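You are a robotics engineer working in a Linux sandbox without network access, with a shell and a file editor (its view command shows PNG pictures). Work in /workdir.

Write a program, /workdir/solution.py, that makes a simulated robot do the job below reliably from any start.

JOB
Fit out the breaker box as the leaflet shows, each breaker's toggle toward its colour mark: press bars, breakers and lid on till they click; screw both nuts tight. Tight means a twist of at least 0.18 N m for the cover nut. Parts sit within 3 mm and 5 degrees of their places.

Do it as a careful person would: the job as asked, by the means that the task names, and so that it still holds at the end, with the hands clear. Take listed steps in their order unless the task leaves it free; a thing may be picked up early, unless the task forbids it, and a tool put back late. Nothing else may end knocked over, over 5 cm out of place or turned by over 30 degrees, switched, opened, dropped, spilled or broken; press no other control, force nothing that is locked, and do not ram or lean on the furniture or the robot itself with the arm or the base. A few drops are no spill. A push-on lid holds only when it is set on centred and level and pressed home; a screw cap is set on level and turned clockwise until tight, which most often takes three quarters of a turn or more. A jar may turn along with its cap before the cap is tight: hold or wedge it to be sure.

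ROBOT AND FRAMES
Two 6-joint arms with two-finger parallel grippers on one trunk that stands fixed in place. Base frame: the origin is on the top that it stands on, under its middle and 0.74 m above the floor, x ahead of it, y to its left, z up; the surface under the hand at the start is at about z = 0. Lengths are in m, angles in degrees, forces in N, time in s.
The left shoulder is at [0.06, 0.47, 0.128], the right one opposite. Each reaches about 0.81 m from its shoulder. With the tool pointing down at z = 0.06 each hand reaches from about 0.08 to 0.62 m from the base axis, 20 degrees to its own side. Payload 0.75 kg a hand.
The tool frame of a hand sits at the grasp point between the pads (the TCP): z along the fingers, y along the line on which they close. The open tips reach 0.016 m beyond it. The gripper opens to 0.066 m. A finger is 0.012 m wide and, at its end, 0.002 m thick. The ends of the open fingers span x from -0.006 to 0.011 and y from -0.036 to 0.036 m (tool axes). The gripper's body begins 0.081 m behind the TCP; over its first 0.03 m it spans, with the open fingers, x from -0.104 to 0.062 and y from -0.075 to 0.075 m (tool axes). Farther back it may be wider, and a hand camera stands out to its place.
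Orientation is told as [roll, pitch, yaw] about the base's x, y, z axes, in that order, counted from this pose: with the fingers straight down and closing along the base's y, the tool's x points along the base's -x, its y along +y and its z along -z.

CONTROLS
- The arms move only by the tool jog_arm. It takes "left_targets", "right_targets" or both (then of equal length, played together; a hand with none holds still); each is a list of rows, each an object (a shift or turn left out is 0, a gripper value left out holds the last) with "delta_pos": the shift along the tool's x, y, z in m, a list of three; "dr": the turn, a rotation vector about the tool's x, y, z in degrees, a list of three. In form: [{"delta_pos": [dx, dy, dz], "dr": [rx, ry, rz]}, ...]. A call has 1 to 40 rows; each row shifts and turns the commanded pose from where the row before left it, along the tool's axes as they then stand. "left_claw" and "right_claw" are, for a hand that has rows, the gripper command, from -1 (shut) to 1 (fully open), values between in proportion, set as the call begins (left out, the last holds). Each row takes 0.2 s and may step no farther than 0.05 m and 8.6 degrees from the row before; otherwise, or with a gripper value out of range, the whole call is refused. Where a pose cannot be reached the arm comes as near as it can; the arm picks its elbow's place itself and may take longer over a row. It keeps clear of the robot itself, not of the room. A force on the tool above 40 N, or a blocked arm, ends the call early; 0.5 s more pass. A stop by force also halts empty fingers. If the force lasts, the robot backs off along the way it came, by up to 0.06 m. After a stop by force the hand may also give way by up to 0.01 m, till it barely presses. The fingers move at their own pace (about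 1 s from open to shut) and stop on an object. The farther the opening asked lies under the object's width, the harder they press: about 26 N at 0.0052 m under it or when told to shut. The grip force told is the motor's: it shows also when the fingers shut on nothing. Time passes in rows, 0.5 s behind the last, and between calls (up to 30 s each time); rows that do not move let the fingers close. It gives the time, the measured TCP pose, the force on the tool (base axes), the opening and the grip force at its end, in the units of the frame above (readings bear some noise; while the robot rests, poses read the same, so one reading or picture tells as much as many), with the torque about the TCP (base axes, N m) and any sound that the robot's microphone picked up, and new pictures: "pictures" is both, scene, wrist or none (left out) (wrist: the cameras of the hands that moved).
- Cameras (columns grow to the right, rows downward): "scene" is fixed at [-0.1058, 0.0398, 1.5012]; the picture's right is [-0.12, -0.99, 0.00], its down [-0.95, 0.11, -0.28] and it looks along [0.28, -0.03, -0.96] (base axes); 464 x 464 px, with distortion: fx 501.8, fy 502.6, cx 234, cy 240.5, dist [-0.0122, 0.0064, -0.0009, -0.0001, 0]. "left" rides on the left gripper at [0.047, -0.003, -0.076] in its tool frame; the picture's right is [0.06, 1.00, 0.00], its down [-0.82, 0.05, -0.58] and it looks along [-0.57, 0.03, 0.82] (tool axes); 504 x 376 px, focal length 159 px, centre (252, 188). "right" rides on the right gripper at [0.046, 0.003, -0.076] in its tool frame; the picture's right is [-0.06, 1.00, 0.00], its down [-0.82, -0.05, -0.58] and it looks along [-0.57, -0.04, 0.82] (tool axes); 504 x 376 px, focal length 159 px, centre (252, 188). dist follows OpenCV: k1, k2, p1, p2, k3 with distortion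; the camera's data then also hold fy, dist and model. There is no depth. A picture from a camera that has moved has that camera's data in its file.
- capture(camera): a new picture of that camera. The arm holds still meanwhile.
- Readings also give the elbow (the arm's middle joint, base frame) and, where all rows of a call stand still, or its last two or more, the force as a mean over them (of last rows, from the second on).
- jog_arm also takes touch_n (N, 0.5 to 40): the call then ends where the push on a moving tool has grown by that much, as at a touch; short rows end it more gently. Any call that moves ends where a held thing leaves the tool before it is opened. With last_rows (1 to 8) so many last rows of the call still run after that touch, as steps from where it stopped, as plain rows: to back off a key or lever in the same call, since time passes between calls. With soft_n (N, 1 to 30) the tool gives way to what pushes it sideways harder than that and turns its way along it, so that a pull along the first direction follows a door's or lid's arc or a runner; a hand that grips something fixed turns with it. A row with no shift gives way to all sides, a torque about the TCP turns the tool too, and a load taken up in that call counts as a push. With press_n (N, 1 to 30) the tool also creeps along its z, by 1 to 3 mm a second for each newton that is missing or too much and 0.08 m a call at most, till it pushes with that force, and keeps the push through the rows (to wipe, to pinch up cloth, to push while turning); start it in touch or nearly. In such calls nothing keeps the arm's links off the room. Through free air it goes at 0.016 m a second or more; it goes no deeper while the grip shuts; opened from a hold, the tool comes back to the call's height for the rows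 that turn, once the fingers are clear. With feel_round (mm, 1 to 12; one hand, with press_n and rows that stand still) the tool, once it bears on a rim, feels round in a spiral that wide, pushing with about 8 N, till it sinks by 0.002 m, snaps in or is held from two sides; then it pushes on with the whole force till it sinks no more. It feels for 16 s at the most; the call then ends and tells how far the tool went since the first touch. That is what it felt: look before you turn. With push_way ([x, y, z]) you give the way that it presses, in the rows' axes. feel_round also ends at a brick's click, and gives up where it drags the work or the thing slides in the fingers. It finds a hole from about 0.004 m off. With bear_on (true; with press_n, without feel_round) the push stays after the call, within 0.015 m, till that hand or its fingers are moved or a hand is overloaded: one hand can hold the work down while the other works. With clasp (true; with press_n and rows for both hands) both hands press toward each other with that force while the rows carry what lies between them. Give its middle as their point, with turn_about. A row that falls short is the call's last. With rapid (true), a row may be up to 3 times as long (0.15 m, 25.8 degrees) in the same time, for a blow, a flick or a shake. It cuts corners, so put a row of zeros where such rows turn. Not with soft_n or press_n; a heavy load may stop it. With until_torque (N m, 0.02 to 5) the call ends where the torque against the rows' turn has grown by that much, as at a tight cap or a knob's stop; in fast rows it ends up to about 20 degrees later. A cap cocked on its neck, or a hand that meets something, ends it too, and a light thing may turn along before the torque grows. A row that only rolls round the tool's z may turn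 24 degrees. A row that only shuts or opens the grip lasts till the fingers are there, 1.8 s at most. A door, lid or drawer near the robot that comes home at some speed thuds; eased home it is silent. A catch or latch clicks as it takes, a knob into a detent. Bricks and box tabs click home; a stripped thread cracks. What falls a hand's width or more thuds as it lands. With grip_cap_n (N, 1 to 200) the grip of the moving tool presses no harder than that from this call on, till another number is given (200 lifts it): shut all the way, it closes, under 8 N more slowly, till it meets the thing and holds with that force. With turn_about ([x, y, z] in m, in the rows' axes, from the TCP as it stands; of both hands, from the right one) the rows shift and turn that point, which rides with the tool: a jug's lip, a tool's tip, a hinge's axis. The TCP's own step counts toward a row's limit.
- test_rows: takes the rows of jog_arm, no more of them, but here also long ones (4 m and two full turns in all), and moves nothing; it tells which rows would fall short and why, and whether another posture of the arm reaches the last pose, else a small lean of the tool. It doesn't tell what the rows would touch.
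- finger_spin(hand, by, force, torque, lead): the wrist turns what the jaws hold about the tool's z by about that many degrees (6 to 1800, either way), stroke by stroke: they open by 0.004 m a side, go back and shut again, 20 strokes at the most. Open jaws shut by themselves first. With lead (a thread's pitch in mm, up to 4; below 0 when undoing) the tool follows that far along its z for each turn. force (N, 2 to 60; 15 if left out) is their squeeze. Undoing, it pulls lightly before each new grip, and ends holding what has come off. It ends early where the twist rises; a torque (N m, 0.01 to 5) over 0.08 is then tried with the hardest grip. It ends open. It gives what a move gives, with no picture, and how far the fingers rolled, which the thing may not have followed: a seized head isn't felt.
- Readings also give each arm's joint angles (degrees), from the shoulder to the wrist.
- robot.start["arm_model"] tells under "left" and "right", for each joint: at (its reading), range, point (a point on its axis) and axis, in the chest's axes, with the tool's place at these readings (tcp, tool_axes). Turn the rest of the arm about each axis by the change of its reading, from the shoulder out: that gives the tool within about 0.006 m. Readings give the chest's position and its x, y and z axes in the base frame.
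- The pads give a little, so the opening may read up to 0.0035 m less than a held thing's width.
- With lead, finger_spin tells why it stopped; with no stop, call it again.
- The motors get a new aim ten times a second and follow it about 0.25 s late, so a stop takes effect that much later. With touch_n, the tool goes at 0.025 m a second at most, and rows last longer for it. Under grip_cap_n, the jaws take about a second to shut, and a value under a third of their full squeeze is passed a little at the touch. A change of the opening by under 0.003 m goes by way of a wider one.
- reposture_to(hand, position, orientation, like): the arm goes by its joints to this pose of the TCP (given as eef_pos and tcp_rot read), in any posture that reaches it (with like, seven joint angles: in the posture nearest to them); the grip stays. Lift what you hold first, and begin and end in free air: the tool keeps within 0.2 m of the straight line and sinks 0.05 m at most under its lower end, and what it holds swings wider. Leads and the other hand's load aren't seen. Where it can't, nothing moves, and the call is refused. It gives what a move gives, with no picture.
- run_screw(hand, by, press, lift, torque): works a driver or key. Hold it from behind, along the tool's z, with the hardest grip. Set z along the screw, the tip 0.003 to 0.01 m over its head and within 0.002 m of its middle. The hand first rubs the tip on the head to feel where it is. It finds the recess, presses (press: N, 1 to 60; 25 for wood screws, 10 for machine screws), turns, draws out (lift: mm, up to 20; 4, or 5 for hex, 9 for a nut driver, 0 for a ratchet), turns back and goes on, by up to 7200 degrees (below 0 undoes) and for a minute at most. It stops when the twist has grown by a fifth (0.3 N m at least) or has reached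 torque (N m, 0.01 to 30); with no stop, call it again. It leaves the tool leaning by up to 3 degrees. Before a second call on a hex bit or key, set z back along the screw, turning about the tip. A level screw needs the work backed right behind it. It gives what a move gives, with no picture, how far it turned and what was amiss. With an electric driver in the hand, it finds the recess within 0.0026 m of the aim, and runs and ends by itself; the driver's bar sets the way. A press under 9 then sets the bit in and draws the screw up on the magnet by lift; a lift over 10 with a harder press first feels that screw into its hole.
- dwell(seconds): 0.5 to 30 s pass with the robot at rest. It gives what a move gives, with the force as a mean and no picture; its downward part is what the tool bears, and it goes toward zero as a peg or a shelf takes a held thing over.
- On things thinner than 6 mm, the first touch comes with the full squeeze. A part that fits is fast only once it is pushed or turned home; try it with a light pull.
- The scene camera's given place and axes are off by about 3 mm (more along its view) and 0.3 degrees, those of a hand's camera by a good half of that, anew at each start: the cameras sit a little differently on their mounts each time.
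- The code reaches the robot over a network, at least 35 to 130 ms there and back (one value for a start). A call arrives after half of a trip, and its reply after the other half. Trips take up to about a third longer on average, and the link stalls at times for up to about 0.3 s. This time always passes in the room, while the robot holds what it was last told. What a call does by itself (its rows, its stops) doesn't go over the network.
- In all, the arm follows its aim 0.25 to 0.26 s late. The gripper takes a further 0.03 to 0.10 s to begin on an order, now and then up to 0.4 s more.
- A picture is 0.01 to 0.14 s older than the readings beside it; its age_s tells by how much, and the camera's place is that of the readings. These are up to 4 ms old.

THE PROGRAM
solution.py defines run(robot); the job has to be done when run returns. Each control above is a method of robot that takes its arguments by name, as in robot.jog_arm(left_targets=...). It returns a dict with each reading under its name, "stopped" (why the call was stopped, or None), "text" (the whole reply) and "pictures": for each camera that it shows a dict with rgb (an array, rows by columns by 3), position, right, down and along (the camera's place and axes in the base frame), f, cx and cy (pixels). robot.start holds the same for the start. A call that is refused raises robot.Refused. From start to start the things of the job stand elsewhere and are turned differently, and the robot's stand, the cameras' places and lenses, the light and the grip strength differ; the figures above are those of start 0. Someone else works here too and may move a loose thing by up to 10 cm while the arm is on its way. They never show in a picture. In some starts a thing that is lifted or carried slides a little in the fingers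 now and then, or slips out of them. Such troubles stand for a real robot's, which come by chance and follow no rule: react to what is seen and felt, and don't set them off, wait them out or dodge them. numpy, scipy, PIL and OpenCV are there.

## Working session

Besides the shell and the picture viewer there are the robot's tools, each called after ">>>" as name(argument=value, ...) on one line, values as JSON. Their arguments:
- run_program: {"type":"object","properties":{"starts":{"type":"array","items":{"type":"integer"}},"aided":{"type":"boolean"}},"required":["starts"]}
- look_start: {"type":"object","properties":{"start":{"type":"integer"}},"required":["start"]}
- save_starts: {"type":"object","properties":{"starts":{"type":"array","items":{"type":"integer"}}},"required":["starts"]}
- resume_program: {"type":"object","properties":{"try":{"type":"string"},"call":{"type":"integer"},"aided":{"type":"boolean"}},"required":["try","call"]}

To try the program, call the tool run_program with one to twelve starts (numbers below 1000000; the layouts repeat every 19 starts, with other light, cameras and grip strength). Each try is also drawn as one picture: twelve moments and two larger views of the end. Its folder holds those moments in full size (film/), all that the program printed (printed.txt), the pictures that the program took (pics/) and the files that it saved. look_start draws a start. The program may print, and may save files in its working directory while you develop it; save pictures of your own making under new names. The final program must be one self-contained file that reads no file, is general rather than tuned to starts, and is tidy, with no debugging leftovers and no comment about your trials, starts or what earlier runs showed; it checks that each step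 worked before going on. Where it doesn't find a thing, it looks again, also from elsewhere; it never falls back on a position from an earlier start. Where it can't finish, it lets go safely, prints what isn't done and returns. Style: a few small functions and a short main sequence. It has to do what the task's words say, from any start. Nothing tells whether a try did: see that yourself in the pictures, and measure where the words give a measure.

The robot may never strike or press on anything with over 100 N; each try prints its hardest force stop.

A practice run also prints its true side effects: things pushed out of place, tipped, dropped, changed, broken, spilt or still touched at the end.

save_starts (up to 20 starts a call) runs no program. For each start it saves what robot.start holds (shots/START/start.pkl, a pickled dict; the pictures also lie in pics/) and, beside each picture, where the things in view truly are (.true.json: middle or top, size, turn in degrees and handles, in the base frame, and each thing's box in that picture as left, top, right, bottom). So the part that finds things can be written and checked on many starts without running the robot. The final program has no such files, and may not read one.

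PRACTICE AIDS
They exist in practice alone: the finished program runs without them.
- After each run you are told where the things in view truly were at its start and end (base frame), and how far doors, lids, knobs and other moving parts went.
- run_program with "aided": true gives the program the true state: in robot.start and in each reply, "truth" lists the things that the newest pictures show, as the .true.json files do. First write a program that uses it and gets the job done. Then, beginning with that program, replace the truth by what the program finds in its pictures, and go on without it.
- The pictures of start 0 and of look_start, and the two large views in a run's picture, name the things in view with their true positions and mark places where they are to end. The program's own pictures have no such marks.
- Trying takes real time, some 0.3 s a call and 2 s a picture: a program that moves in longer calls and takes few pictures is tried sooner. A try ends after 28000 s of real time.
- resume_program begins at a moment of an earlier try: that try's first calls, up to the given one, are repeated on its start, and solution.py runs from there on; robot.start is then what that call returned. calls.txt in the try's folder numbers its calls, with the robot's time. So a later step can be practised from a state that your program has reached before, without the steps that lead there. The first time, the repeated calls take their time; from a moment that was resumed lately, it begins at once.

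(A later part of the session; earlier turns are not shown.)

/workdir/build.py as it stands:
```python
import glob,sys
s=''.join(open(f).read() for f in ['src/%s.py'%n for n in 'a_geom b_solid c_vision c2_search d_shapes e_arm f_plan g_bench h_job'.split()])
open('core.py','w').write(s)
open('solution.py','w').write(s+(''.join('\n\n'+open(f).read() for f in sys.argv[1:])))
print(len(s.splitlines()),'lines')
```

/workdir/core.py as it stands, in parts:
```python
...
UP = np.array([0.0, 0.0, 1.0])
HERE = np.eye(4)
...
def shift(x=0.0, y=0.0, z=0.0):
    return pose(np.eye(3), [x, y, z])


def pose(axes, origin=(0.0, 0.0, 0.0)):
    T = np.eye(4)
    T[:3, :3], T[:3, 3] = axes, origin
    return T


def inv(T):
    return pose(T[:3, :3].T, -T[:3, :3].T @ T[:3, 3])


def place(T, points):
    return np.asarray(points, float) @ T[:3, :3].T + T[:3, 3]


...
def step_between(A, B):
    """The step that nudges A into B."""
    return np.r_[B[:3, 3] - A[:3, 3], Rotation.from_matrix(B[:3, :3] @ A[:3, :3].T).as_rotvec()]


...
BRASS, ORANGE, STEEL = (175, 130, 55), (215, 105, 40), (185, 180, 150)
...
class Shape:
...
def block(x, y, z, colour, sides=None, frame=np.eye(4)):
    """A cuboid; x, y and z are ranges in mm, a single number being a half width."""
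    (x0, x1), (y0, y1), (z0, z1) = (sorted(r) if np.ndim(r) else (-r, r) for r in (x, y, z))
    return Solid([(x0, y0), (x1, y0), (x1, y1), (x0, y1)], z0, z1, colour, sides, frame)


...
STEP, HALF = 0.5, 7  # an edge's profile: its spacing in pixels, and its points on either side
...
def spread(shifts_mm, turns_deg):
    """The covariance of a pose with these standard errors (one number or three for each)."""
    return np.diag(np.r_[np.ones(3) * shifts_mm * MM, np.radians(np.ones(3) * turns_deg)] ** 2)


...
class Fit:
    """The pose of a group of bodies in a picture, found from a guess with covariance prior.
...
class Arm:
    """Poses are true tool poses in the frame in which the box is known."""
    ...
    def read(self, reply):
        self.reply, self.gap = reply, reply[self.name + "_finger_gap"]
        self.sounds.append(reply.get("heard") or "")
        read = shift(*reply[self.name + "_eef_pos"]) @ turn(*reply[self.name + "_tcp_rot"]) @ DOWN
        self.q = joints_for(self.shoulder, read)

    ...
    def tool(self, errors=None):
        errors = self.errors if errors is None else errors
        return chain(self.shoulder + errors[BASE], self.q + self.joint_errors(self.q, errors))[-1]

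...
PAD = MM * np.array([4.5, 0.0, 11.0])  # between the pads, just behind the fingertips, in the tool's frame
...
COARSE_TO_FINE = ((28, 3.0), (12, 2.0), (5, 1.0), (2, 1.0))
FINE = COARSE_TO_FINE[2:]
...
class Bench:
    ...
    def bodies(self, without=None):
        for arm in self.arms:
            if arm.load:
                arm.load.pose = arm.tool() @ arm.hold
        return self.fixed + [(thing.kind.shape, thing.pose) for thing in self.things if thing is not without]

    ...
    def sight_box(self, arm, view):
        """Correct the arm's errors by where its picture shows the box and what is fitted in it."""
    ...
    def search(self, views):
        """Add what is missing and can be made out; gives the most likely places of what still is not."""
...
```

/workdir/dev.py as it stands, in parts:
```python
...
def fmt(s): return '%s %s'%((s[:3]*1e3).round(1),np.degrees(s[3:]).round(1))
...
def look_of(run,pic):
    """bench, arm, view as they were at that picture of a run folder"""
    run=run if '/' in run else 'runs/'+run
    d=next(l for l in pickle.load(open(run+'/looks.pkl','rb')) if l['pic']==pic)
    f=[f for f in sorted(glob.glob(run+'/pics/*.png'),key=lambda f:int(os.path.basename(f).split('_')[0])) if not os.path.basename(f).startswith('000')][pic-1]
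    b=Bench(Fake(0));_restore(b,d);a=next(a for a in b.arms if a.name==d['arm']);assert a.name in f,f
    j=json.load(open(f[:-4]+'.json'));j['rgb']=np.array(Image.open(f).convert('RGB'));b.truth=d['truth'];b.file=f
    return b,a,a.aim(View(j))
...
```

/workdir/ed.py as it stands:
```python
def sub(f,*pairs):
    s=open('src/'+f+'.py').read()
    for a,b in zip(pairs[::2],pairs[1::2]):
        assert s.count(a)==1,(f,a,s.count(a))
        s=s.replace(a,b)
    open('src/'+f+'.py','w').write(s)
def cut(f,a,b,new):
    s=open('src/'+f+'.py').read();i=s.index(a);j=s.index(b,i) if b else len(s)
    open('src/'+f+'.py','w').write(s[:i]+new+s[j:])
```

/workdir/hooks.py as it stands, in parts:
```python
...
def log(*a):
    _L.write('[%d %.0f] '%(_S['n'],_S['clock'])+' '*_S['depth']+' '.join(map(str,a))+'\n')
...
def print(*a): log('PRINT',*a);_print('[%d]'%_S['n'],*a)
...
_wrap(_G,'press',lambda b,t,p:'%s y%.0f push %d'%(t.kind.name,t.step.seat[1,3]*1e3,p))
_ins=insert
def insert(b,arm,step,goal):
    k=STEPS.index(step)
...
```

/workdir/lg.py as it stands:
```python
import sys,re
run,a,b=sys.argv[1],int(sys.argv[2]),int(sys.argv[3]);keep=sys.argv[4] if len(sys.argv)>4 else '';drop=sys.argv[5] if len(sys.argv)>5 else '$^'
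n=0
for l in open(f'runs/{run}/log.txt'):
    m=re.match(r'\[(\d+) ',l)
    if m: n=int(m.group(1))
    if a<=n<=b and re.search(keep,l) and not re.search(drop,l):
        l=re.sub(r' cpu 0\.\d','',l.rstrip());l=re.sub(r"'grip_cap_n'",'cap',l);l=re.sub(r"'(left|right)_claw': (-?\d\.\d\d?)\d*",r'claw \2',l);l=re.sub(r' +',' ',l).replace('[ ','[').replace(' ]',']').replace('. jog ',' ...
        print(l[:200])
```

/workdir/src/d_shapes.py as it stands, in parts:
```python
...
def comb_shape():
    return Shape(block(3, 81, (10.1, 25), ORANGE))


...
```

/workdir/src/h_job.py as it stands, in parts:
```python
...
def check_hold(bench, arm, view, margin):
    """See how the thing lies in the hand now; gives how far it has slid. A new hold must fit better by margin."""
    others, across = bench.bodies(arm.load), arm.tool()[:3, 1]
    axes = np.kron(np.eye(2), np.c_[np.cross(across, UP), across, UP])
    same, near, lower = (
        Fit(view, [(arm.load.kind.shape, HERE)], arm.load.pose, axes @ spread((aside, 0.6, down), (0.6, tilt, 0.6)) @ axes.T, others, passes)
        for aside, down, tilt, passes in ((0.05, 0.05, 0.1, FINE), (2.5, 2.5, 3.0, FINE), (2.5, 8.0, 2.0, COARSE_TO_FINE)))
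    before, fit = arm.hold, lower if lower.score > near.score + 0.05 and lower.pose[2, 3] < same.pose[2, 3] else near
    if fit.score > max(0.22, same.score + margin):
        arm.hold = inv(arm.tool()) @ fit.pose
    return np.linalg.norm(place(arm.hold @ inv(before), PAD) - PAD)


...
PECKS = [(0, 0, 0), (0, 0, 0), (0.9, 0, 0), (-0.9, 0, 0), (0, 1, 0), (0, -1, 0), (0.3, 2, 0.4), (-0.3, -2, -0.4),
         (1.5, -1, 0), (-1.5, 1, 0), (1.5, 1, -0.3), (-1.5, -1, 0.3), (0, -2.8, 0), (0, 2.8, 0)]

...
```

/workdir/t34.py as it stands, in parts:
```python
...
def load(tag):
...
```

```bash
cd /workdir && cat > t87.py <<'E'
import re,glob,sys,numpy as np,collections
np.set_printoptions(suppress=True,linewidth=200,precision=2)
def vec(s): return np.array([float(x) for x in re.findall(r'-?\d+\.?\d*',s)])
D=collections.defaultdict(list)
for f in sorted(glob.glob('runs/02[5-8]_start*/log.txt')):
    ins=False
    for l in open(f):
        if '==== STEP' in l: kind=l.split(' open')[0].split()[-1]
        m=re.search(r'\. jog ([lr]) \d+ .*?\[([^\]]*)\] F',l)
        if m: arm=m.group(1);pos=vec(m.group(2))
        if '> insert' in l: ins=True;n=0
        if '< insert' in l or '!! insert' in l: ins=False
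        if '< settle' in l: st=vec(l.split('[')[2].split(']')[0])
        if '< sink' in l and ins:
            h=float(l.split(' h ')[1].split()[0]);off=vec(l.split('off [')[1].split(']')[0]);r=pos[:2]-[60,470*(1 if arm=='l' else -1)];r/=np.linalg.norm(r);t=np.array([-r[1],r[0]])
            D[kind,'in' if h<2.3 else 'seated' if h<2.45 else 'held'].append([off[:2]@r,off[:2]@t,(off[:2]-st[:2])@r,st[2],h]);n+=1
for k in sorted(D): A=np.array(D[k]);print(k,len(A),'mean r,t,drift,z0,h',A.mean(0),'sd',A.std(0))
E
python3 t87.py
```

```text
('bar', 'held') 14 mean r,t,drift,z0,h [ 0.84  0.07  0.64 -1.56  3.74] sd [1.12 0.56 1.23 1.22 1.14]
('bar', 'in') 86 mean r,t,drift,z0,h [-0.04 -0.    0.02 -1.97  0.  ] sd [0.54 0.32 0.64 1.3  0.  ]
('bar', 'seated') 13 mean r,t,drift,z0,h [-0.05 -0.32  0.07 -0.08  2.4 ] sd [0.44 0.48 0.62 1.58 0.  ]
('block', 'held') 2 mean r,t,drift,z0,h [ 3.16 -1.18  2.89 -0.65  5.15] sd [0.11 0.63 0.6  1.45 0.05]
('block', 'in') 45 mean r,t,drift,z0,h [ 1.06  0.45  1.07 -1.96  0.  ] sd [0.87 0.32 1.02 1.49 0.  ]
('block', 'seated') 2 mean r,t,drift,z0,h [-0.23 -0.15 -0.3  -2.    2.4 ] sd [0.29 0.73 0.03 0.8  0.  ]
('breaker', 'held') 16 mean r,t,drift,z0,h [ 2.62 -0.1   2.54 -1.36  4.64] sd [0.66 1.02 0.67 1.76 0.73]
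('breaker', 'in') 315 mean r,t,drift,z0,h [ 1.12  0.49  1.17 -2.22  0.  ] sd [0.6  0.35 0.74 1.35 0.  ]
('breaker', 'seated') 11 mean r,t,drift,z0,h [-1.02 -0.46 -0.75 -1.75  2.4 ] sd [0.63 0.46 0.62 2.05 0.  ]
('comb', 'held') 16 mean r,t,drift,z0,h [ 1.28 -0.02  1.11 -0.23  7.46] sd [1.12 0.49 0.99 1.3  1.81]
('comb', 'in') 42 mean r,t,drift,z0,h [ 0.24  0.13  0.39 -2.17  0.98] sd [0.85 0.53 0.84 1.38 0.71]
('comb', 'seated') 1 mean r,t,drift,z0,h [ 0.86  0.02  0.88 -0.7   2.3 ] sd [0. 0. 0. 0. 0.]
('cover', 'in') 42 mean r,t,drift,z0,h [ 0.01  0.07  0.12 -2.07  0.47] sd [0.68 0.41 0.74 1.38 0.61]
('cover', 'seated') 2 mean r,t,drift,z0,h [-0.15 -0.18  0.12 -2.9   2.35] sd [0.59 0.49 0.67 1.2  0.05]
('lid', 'held') 24 mean r,t,drift,z0,h [ 0.86 -0.24  1.03 -0.6   4.75] sd [0.62 0.81 0.57 0.99 0.62]
('lid', 'in') 43 mean r,t,drift,z0,h [ 0.12 -0.37  0.19 -1.11  0.  ] sd [0.57 0.47 0.56 1.67 0.  ]
('lid', 'seated') 28 mean r,t,drift,z0,h [ 0.05 -0.16  0.16 -1.07  2.4 ] sd [0.55 0.31 0.66 1.27 0.  ]
('nut', 'held') 66 mean r,t,drift,z0,h [ 1.73  0.28  1.83 -0.47 10.7 ] sd [0.82 0.83 1.   0.81 0.87]
('nut', 'in') 86 mean r,t,drift,z0,h [-0.01  0.13  0.01 -2.18  0.82] sd [0.59 0.61 0.72 1.19 0.74]
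('nut', 'seated') 3 mean r,t,drift,z0,h [-0.33  0.63 -0.21 -1.93  2.33] sd [0.28 0.94 0.21 2.08 0.05]
```

```bash
cd /workdir && cp -r src old/src_028 && python3 - <<'E'
exec(open('ed.py').read())
sub('h_job','''    others, across = bench.bodies(arm.load), arm.tool()[:3, 1]
    axes = np.kron(np.eye(2), np.c_[np.cross(across, UP), across, UP])
    same, near, lower = (
        Fit(view, [(arm.load.kind.shape, HERE)], arm.load.pose, axes @ spread((aside, 0.6, down), (0.6, tilt, 0.6)) @ axes.T, others, passes)
        for aside, down, tilt, passes in ((0.05, 0.05, 0.1, FINE), (2.5, 2.5, 3.0, FINE), (2.5, 8.0, 2.0, COARSE_TO_FINE)))
    before, fit = arm.hold, lower if lower.score > near.score + 0.05 and lower.pose[2, 3] < same.pose[2, 3] else near
    if fit.score > max(0.22, same.score + margin):
        arm.hold = inv(arm.tool()) @ fit.pose
''','''    others, across, pads = bench.bodies(arm.load), arm.tool()[:3, 1], shift(*place(arm.tool(), PAD))
    axes, held = np.kron(np.eye(2), np.c_[np.cross(across, UP), across, UP]), inv(pads) @ arm.load.pose
    same, swung, lower = (
        Fit(view, [(arm.load.kind.shape, held)], pads, axes @ spread((aside, 0.6, down), (0.6, tilt, 0.6)) @ axes.T, others, passes)
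        for aside, down, tilt, passes in ((0.05, 0.05, 0.1, FINE), (0.6, 0.6, 2.5, FINE), (2.5, 8.0, 2.0, COARSE_TO_FINE)))
    before, fit = arm.hold, lower if lower.score > swung.score + 0.07 and lower.pose[2, 3] < same.pose[2, 3] else swung
    if fit.score > max(0.22, same.score + margin):
        arm.hold = inv(arm.tool()) @ fit.pose @ held
''','(0, -2.8, 0), (0, 2.8, 0)]','(0, -2.8, 0), (0, 2.8, 0), (0, 4, 0), (0, -4, 0)]')
E
python3 build.py hooks.py; cat > t88.py <<'E'
exec(open('dev.py').read())
for run,pic,m in [('026_start56',76,-.05),('026_start58',67,-.05),('025_start43',70,-.05),('025_start43',101,-.05),('027_start70',77,-.05),('028_start88',81,-.05),('028_start75',125,-.05),('028_start83',63,-.05),('028_start88',71,-.05),('028_start80',93,-.05),('028_start80',152,.07),('027_start93',45,-.05),('026_start61',36,-.05)]:
    b,a,v=look_of(run,pic);th=a.load
    if m>0: b.sight_box(a,v)
    b.bodies();P=th.pose;s=check_hold(b,a,v,m);b.bodies();print(run,pic,th.kind.name,'%.1f'%(s*1e3),fmt(step_between(P,th.pose)))
E
python3 t88.py
```

```text
1631 lines
026_start56 76 blue breaker 4.2 [ 0.5 -1.  -4.2] [-1.4 -0.6 -0.2]
026_start58 67 yellow breaker 5.0 [ 0.5 -0.1 -5. ] [ 0.4 -0.5 -0.1]
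025_start43 70 yellow breaker 14.5 [  0.4  -1.2 -14.4] [ 0.3 -0.4  0.1]
025_start43 101 yellow breaker 5.5 [ 0.1 -0.4 -5.5] [-0.7 -0.1  0. ]
027_start70 77 red breaker 6.5 [ 0.5 -0.5 -6.5] [-0.5 -0.2  0.2]
028_start88 81 red breaker 7.4 [ 0.2 -0.2 -7.4] [ 0.3 -0.4  0. ]
028_start75 125 cover 3.3 [ 0.1 -0.  -3.3] [ 0.1 -0.1  0.1]
028_start83 63 yellow breaker 1.5 [ 0.   1.8 -0.3] [ 0.4 -0.   0.4]
028_start88 71 yellow breaker 1.3 [ 0.   1.4 -0. ] [ 0.1 -0.   0. ]
028_start80 93 comb 0.2 [ 0.1  0.8 -0.2] [ 3.  -0.  -0.3]
028_start80 152 lid 0.1 [ 0.   0.7 -0. ] [ 2.6  0.3 -0.2]
027_start93 45 earth bar 6.1 [ 2.5 -1.8 -5. ] [0.6 1.4 0.3]
026_start61 36 earth bar 0.6 [-0.5  0.8  0.2] [ 1.3  3.3 -0.2]
```

```bash
cd /workdir && grep -h "0.27" runs/028_start8*/log.txt | grep until_torque | cut -c1-260 | head -20; python3 lg.py 028_start80 795 824 | cut -c1-220
```

```text
[695 1081]   . jog l 16 {'until_torque': 0.27} [263.7 202.7 102.6] F [-0. -1.  0.] Tz -0.38 gap 23.0 STOPPED stopped in row 5 (left hand): the torque grew by the amount asked; the commanded pose is now the measured one
[819 1310]   . jog r 16 {'until_torque': 0.27} [263.3 -56.3  98.8] F [-1. -3. -0.] Tz -0.04 gap 24.1 STOPPED stopped in row 3 (right hand): the torque grew by the amount asked; the commanded pose is now the measured one
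[547 908]   . jog l 16 {'until_torque': 0.27} [262.5 202.5 104.9] F [ 1. -1.  1.] Tz -0.16 gap 24.7 STOPPED stopped in row 3 (left hand): the torque grew by the amount asked; the commanded pose is now the measured one
[625 1041]   . jog r 16 {'until_torque': 0.27} [260.8 -49.1 106.7] F [-0.  1.  0.] Tz -0.34 gap 23.1 STOPPED stopped in row 4 (right hand): the torque grew by the amount asked; the commanded pose is now the measured one
[443 721]   . jog l 16 {'until_torque': 0.27} [266.  203.6 105.6] F [-1.  3. -1.] Tz -0.2 gap 23.4 STOPPED stopped in row 7 (left hand): the torque grew by the amount asked; the commanded pose is now the measured one
[521 856]   . jog r 16 {'until_torque': 0.27} [262.2 -50.5 103.9] F [-2. -3.  0.] Tz -0.3 gap 23.4 STOPPED stopped in row 5 (right hand): the torque grew by the amount asked; the commanded pose is now the measured one
[612 1013]   . jog l 16 {'until_torque': 0.27} [316.6 148.2 101.6] F [ 1. -1.  1.] Tz -0.35 gap 23.5 STOPPED stopped in row 6 (left hand): the torque grew by the amount asked; the commanded pose is now the measured one
[698 1167]   . jog r 16 {'until_torque': 0.27} [ 306.  -100.9  105.4] F [ 3.  9. -0.] Tz 0.37 gap 24.6
[711 1181]   . jog r 16 {'until_torque': 0.27} [ 310.7 -106.   106.3] F [-1. -3. -0.] Tz -0.04 gap 24.1 STOPPED stopped in row 3 (right hand): the torque grew by the amount asked; the commanded pose is now the measured one
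[545 920]   . jog l 16 {'until_torque': 0.27} [315.7 156.7 103.7] F [-1.  1.  0.] Tz -0.08 gap 24.5 STOPPED stopped in row 5 (left hand): the torque grew by the amount asked; the commanded pose is now the measured one
[623 1054]   . jog r 16 {'until_torque': 0.27} [ 302.7 -101.6  109.8] F [2. 3. 4.] Tz -0.28 gap 24.8 STOPPED stopped in row 3 (right hand): the torque grew by the amount asked; the commanded pose is now the measured one
[795 1263] r 3 {claw 0.21} [265.6 -55.3 101.5] F [3 6 1] Tz 0.05 gap 40.3
[796 1267] r 14 [265.1 -56.7 101.7] F [-3 -3 -2] Tz -0.01 gap 40.3
[796 1267] < twist False
[797 1268] r 1 [265.6 -55 102.7] F [-4 -8 -1] Tz 0.0 gap 40.3
[797 1268] < settle True [-0.6 -0.3 -0.6] [-0.3 -0.1 0]
[798 1269] r 3 {claw -1.0} [265.9 -54.6 103.2] F [-5 -9 1] Tz -0.01 gap 24.9
[799 1273] r 14 {'until_torque': 0.15} [266.1 -54.6 102.5] F [-1 -4 0] Tz -0.03 gap 24.9
[800 1274] r 3 {claw 0.21} [266.3 -54.3 102.5] F [-2 -4 0] Tz 0.02 gap 39.8
[801 1278] r 14 [266.9 -52.9 103.9] F [-2 -1 -0] Tz -0.02 gap 39.8
[801 1278] < twist False
[802 1278] r 1 [266.6 -53.7 102.2] F [2 5 1] Tz -0.06 gap 39.8
[802 1278] < settle True [0.4 1 -1.1] [-0.3 -0.1 0.1]
[803 1280] r 3 {claw -1.0} [265.5 -55.3 101.8] F [-0 -2 -0] Tz 0.02 gap 24.9
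[804 1284] r 14 {'until_torque': 0.15} [266 -55.9 101.2] F [4 9 3] Tz 0.05 gap 24.9
[805 1285] r 3 {claw 0.21} [265.8 -56 101.1] F [2 2 -0] Tz 0.03 gap 39.8
[806 1288] r 14 [265.9 -56.6 100.8] F [1 1 -0] Tz -0.03 gap 39.8
[806 1288] < twist False
[807 1289] r 1 [266.6 -54.6 102.8] F [-2 -6 -0] Tz -0.02 gap 39.8
[807 1289] < settle True [0.4 0.1 -0.5] [-0.6 -0.1 0]
[808 1291] r 3 {claw -1.0} [266.9 -54.2 102.9] F [-2 -8 0] Tz -0.03 gap 24.4
[809 1295] r 14 {'until_torque': 0.15} [266.1 -52.7 102.3] F [-3 -6 1] Tz 0.03 gap 24.1
[810 1296] r 3 {claw 0.21} [266.1 -52.5 102.3] F [0 -0 1] Tz 0.0 gap 40.0
[811 1300] r 14 [266.5 -52.2 102.6] F [-1 -1 1] Tz 0.0 gap 40.0
[811 1300] < twist False
[812 1300] r 1 [265.7 -54.3 101] F [5 9 0] Tz -0.03 gap 40.0
[812 1300] < settle True [-0.5 0.4 -2.3] [-0.6 -0 0.1]
[813 1302] r 3 {claw -1.0} [265.2 -54.9 100.5] F [5 9 1] Tz -0.01 gap 23.0
[814 1304] r 14 {'until_torque': 0.15} [264.3 -54.7 100.5] F [-1 -3 0] Tz -0.21 gap 23.0 STOPPED stopped in row 3 (right hand): the torque grew by the amount asked; the commanded pose is now the measu
[815 1305] r 3 {claw 0.21} [264.4 -54.4 100.4] F [1 4 2] Tz -0.02 gap 40.0
[816 1306] r 2 [264.7 -54.2 100.4] F [1 1 0] Tz 0.0 gap 40.0
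[816 1306] < twist True
[817 1307] r 1 [263.7 -56.3 99.5] F [4 8 1] Tz -0.02 gap 40.0
[817 1307] < settle True [-0.9 -0.4 -3.9] [-1 0.3 0.6]
[818 1308] r 3 {claw -1.0} [263.6 -56.5 98.7] F [4 11 -0] Tz 0.03 gap 24.4
[819 1310] r 16 {'until_torque': 0.27} [263.3 -56.3 98.8] F [-1 -3 -0] Tz -0.04 gap 24.1 STOPPED stopped in row 3 (right hand): the torque grew by the amount asked; the commanded pose is now the measu
[820 1311] r 3 {claw 0.21} [263.4 -56.1 98.7] F [2 3 1] Tz -0.04 gap 40.3
[821 1312] r 1 [263.3 -56.2 98.7] F [-1 -2 -0] Tz -0.02 gap 40.3
[821 1312] < twist True
[822 1314] r 5 [267.1 -54 136.8] F [-0 -0 -5] Tz 0.0 gap 40.3
[823 1316] r 3 {claw 1.0} [268.5 -54.5 138.5] F [1 3 -3] Tz 0.01 gap 66.1
[823 1316] > look_at_seat
[824 1316] look pic 146 right [260.9 -61.6 140.4] yaw 35.4 tilt 0.5
[824 1316] sight True 0.65 n1734 [1.4 0.9 0.5] [0.1 -0.1 -0.2]
[824 1316] < look_at_seat 0.60 [-0.2 -0.3 -5.2] [0.7 -0.3 -0.1] | true-est [1.7 10.6 -6.2] yaw 106 tilt 0
[824 1316] ==== STEP 14 lid open 0 cpu 156
[824 1316] < plan lid left cost 0.3 lean 0 w 12 final True from [282.3 292.9 10.1] yaw -89.7 tilt 0.7 to [260 64.4 87.9] yaw -179.9 tilt 0.0
[824 1316] > pick_up
```

```bash
cd /workdir && cat > t89.py <<'E'
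exec(open('dev.py').read())
R=pickle.load(open('holds0.pkl','rb'))+pickle.load(open('holds1.pkl','rb'))
S=[r for r in R if r['kind']=='comb' and r['margin']<0]
ws=(2.6,2.7,2.8,2.9,3.0,3.1);out=[]
for r in S[::2]:
    b,a,v=look_of(r['run'],r['pic']);th=a.load;others=b.bodies(th);across=a.tool()[:3,1]
    axes = np.kron(np.eye(2), np.c_[np.cross(across, UP), across, UP]);pad=shift(*place(a.tool(),PAD));rel=inv(pad)@th.pose
    row=[]
    for w in ws:
        sh=Shape(block(w, 81, (10.1, 25), ORANGE))
        f=Fit(v,[(sh,rel)],pad,axes@spread((2.5,.6,2.5),(.6,3,.6))@axes.T,others,FINE);d=step_between(pad,f.pose)
        row.append([f.score,*(axes.T@d)[[0,2]]*1e3,np.degrees((axes.T@d)[4])])
    out.append(row)
out=np.array(out)
for w,m,s in zip(ws,out.mean(0),out.std(0)): print(w,m.round(3),s)
E
python3 t89.py
```

```text
2.6 [0.42 0.22 2.85 2.45] [0.09 0.47 1.1  0.97]
2.7 [0.42 0.02 1.84 1.55] [0.09 0.44 0.98 0.87]
2.8 [ 0.42 -0.12  0.79  0.64] [0.09 0.39 0.87 0.78]
2.9 [ 0.42 -0.2  -0.16 -0.18] [0.09 0.3  0.75 0.68]
3.0 [ 0.42 -0.2  -1.06 -0.91] [0.09 0.27 0.74 0.66]
3.1 [ 0.41 -0.15 -1.93 -1.58] [0.09 0.3  0.85 0.74]
```

```bash
cd /workdir && python3 - <<'E'
exec(open('ed.py').read())
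sub('d_shapes','block(3, 81, (10.1, 25), ORANGE)','block(2.9, 81, (10.1, 25), ORANGE)')
s=open('hooks.py').read()
s=s.replace("_ins=insert\n","""_roll=Arm.roll
def _probe(s,angle,step,**k):
    r=_roll(s,angle,step,**k)
    if r and k.get('until_torque')==0.27 and os.path.exists('/workdir/probe.txt'):
        def yaw():
            s.robot.capture(camera=s.name);L=[t for t in _S['truth'] if t['name']=='cover nut']
            return min(L,key=lambda t:np.linalg.norm(s.tool()[:3,3]-t['centre']))['yaw'] if L else None
        out=[(round(np.degrees(s.q[5]),1),s.reply[s.name+'_torque'][2],yaw())]
        for i in range(14):
            rp=s.robot.jog_arm(**{s.name+'_targets':[{'dr':[0,0,0.6]},{},{}]});s.read(rp);tz=rp[s.name+'_torque'][2]
            out.append((round(np.degrees(s.q[5]),1),tz,yaw() if i%3==2 or tz<-.3 else '-'))
            if tz<-.3: break
        log('PROBE',' '.join('%s/%s/%s'%o for o in out));s.play=s.play*0;s.strain=s.strain*0
    return r
Arm.roll=_probe
_ins=insert
""")
open('hooks.py','w').write(s)
E
touch probe.txt; python3 build.py hooks.py
```

```text
1631 lines
```

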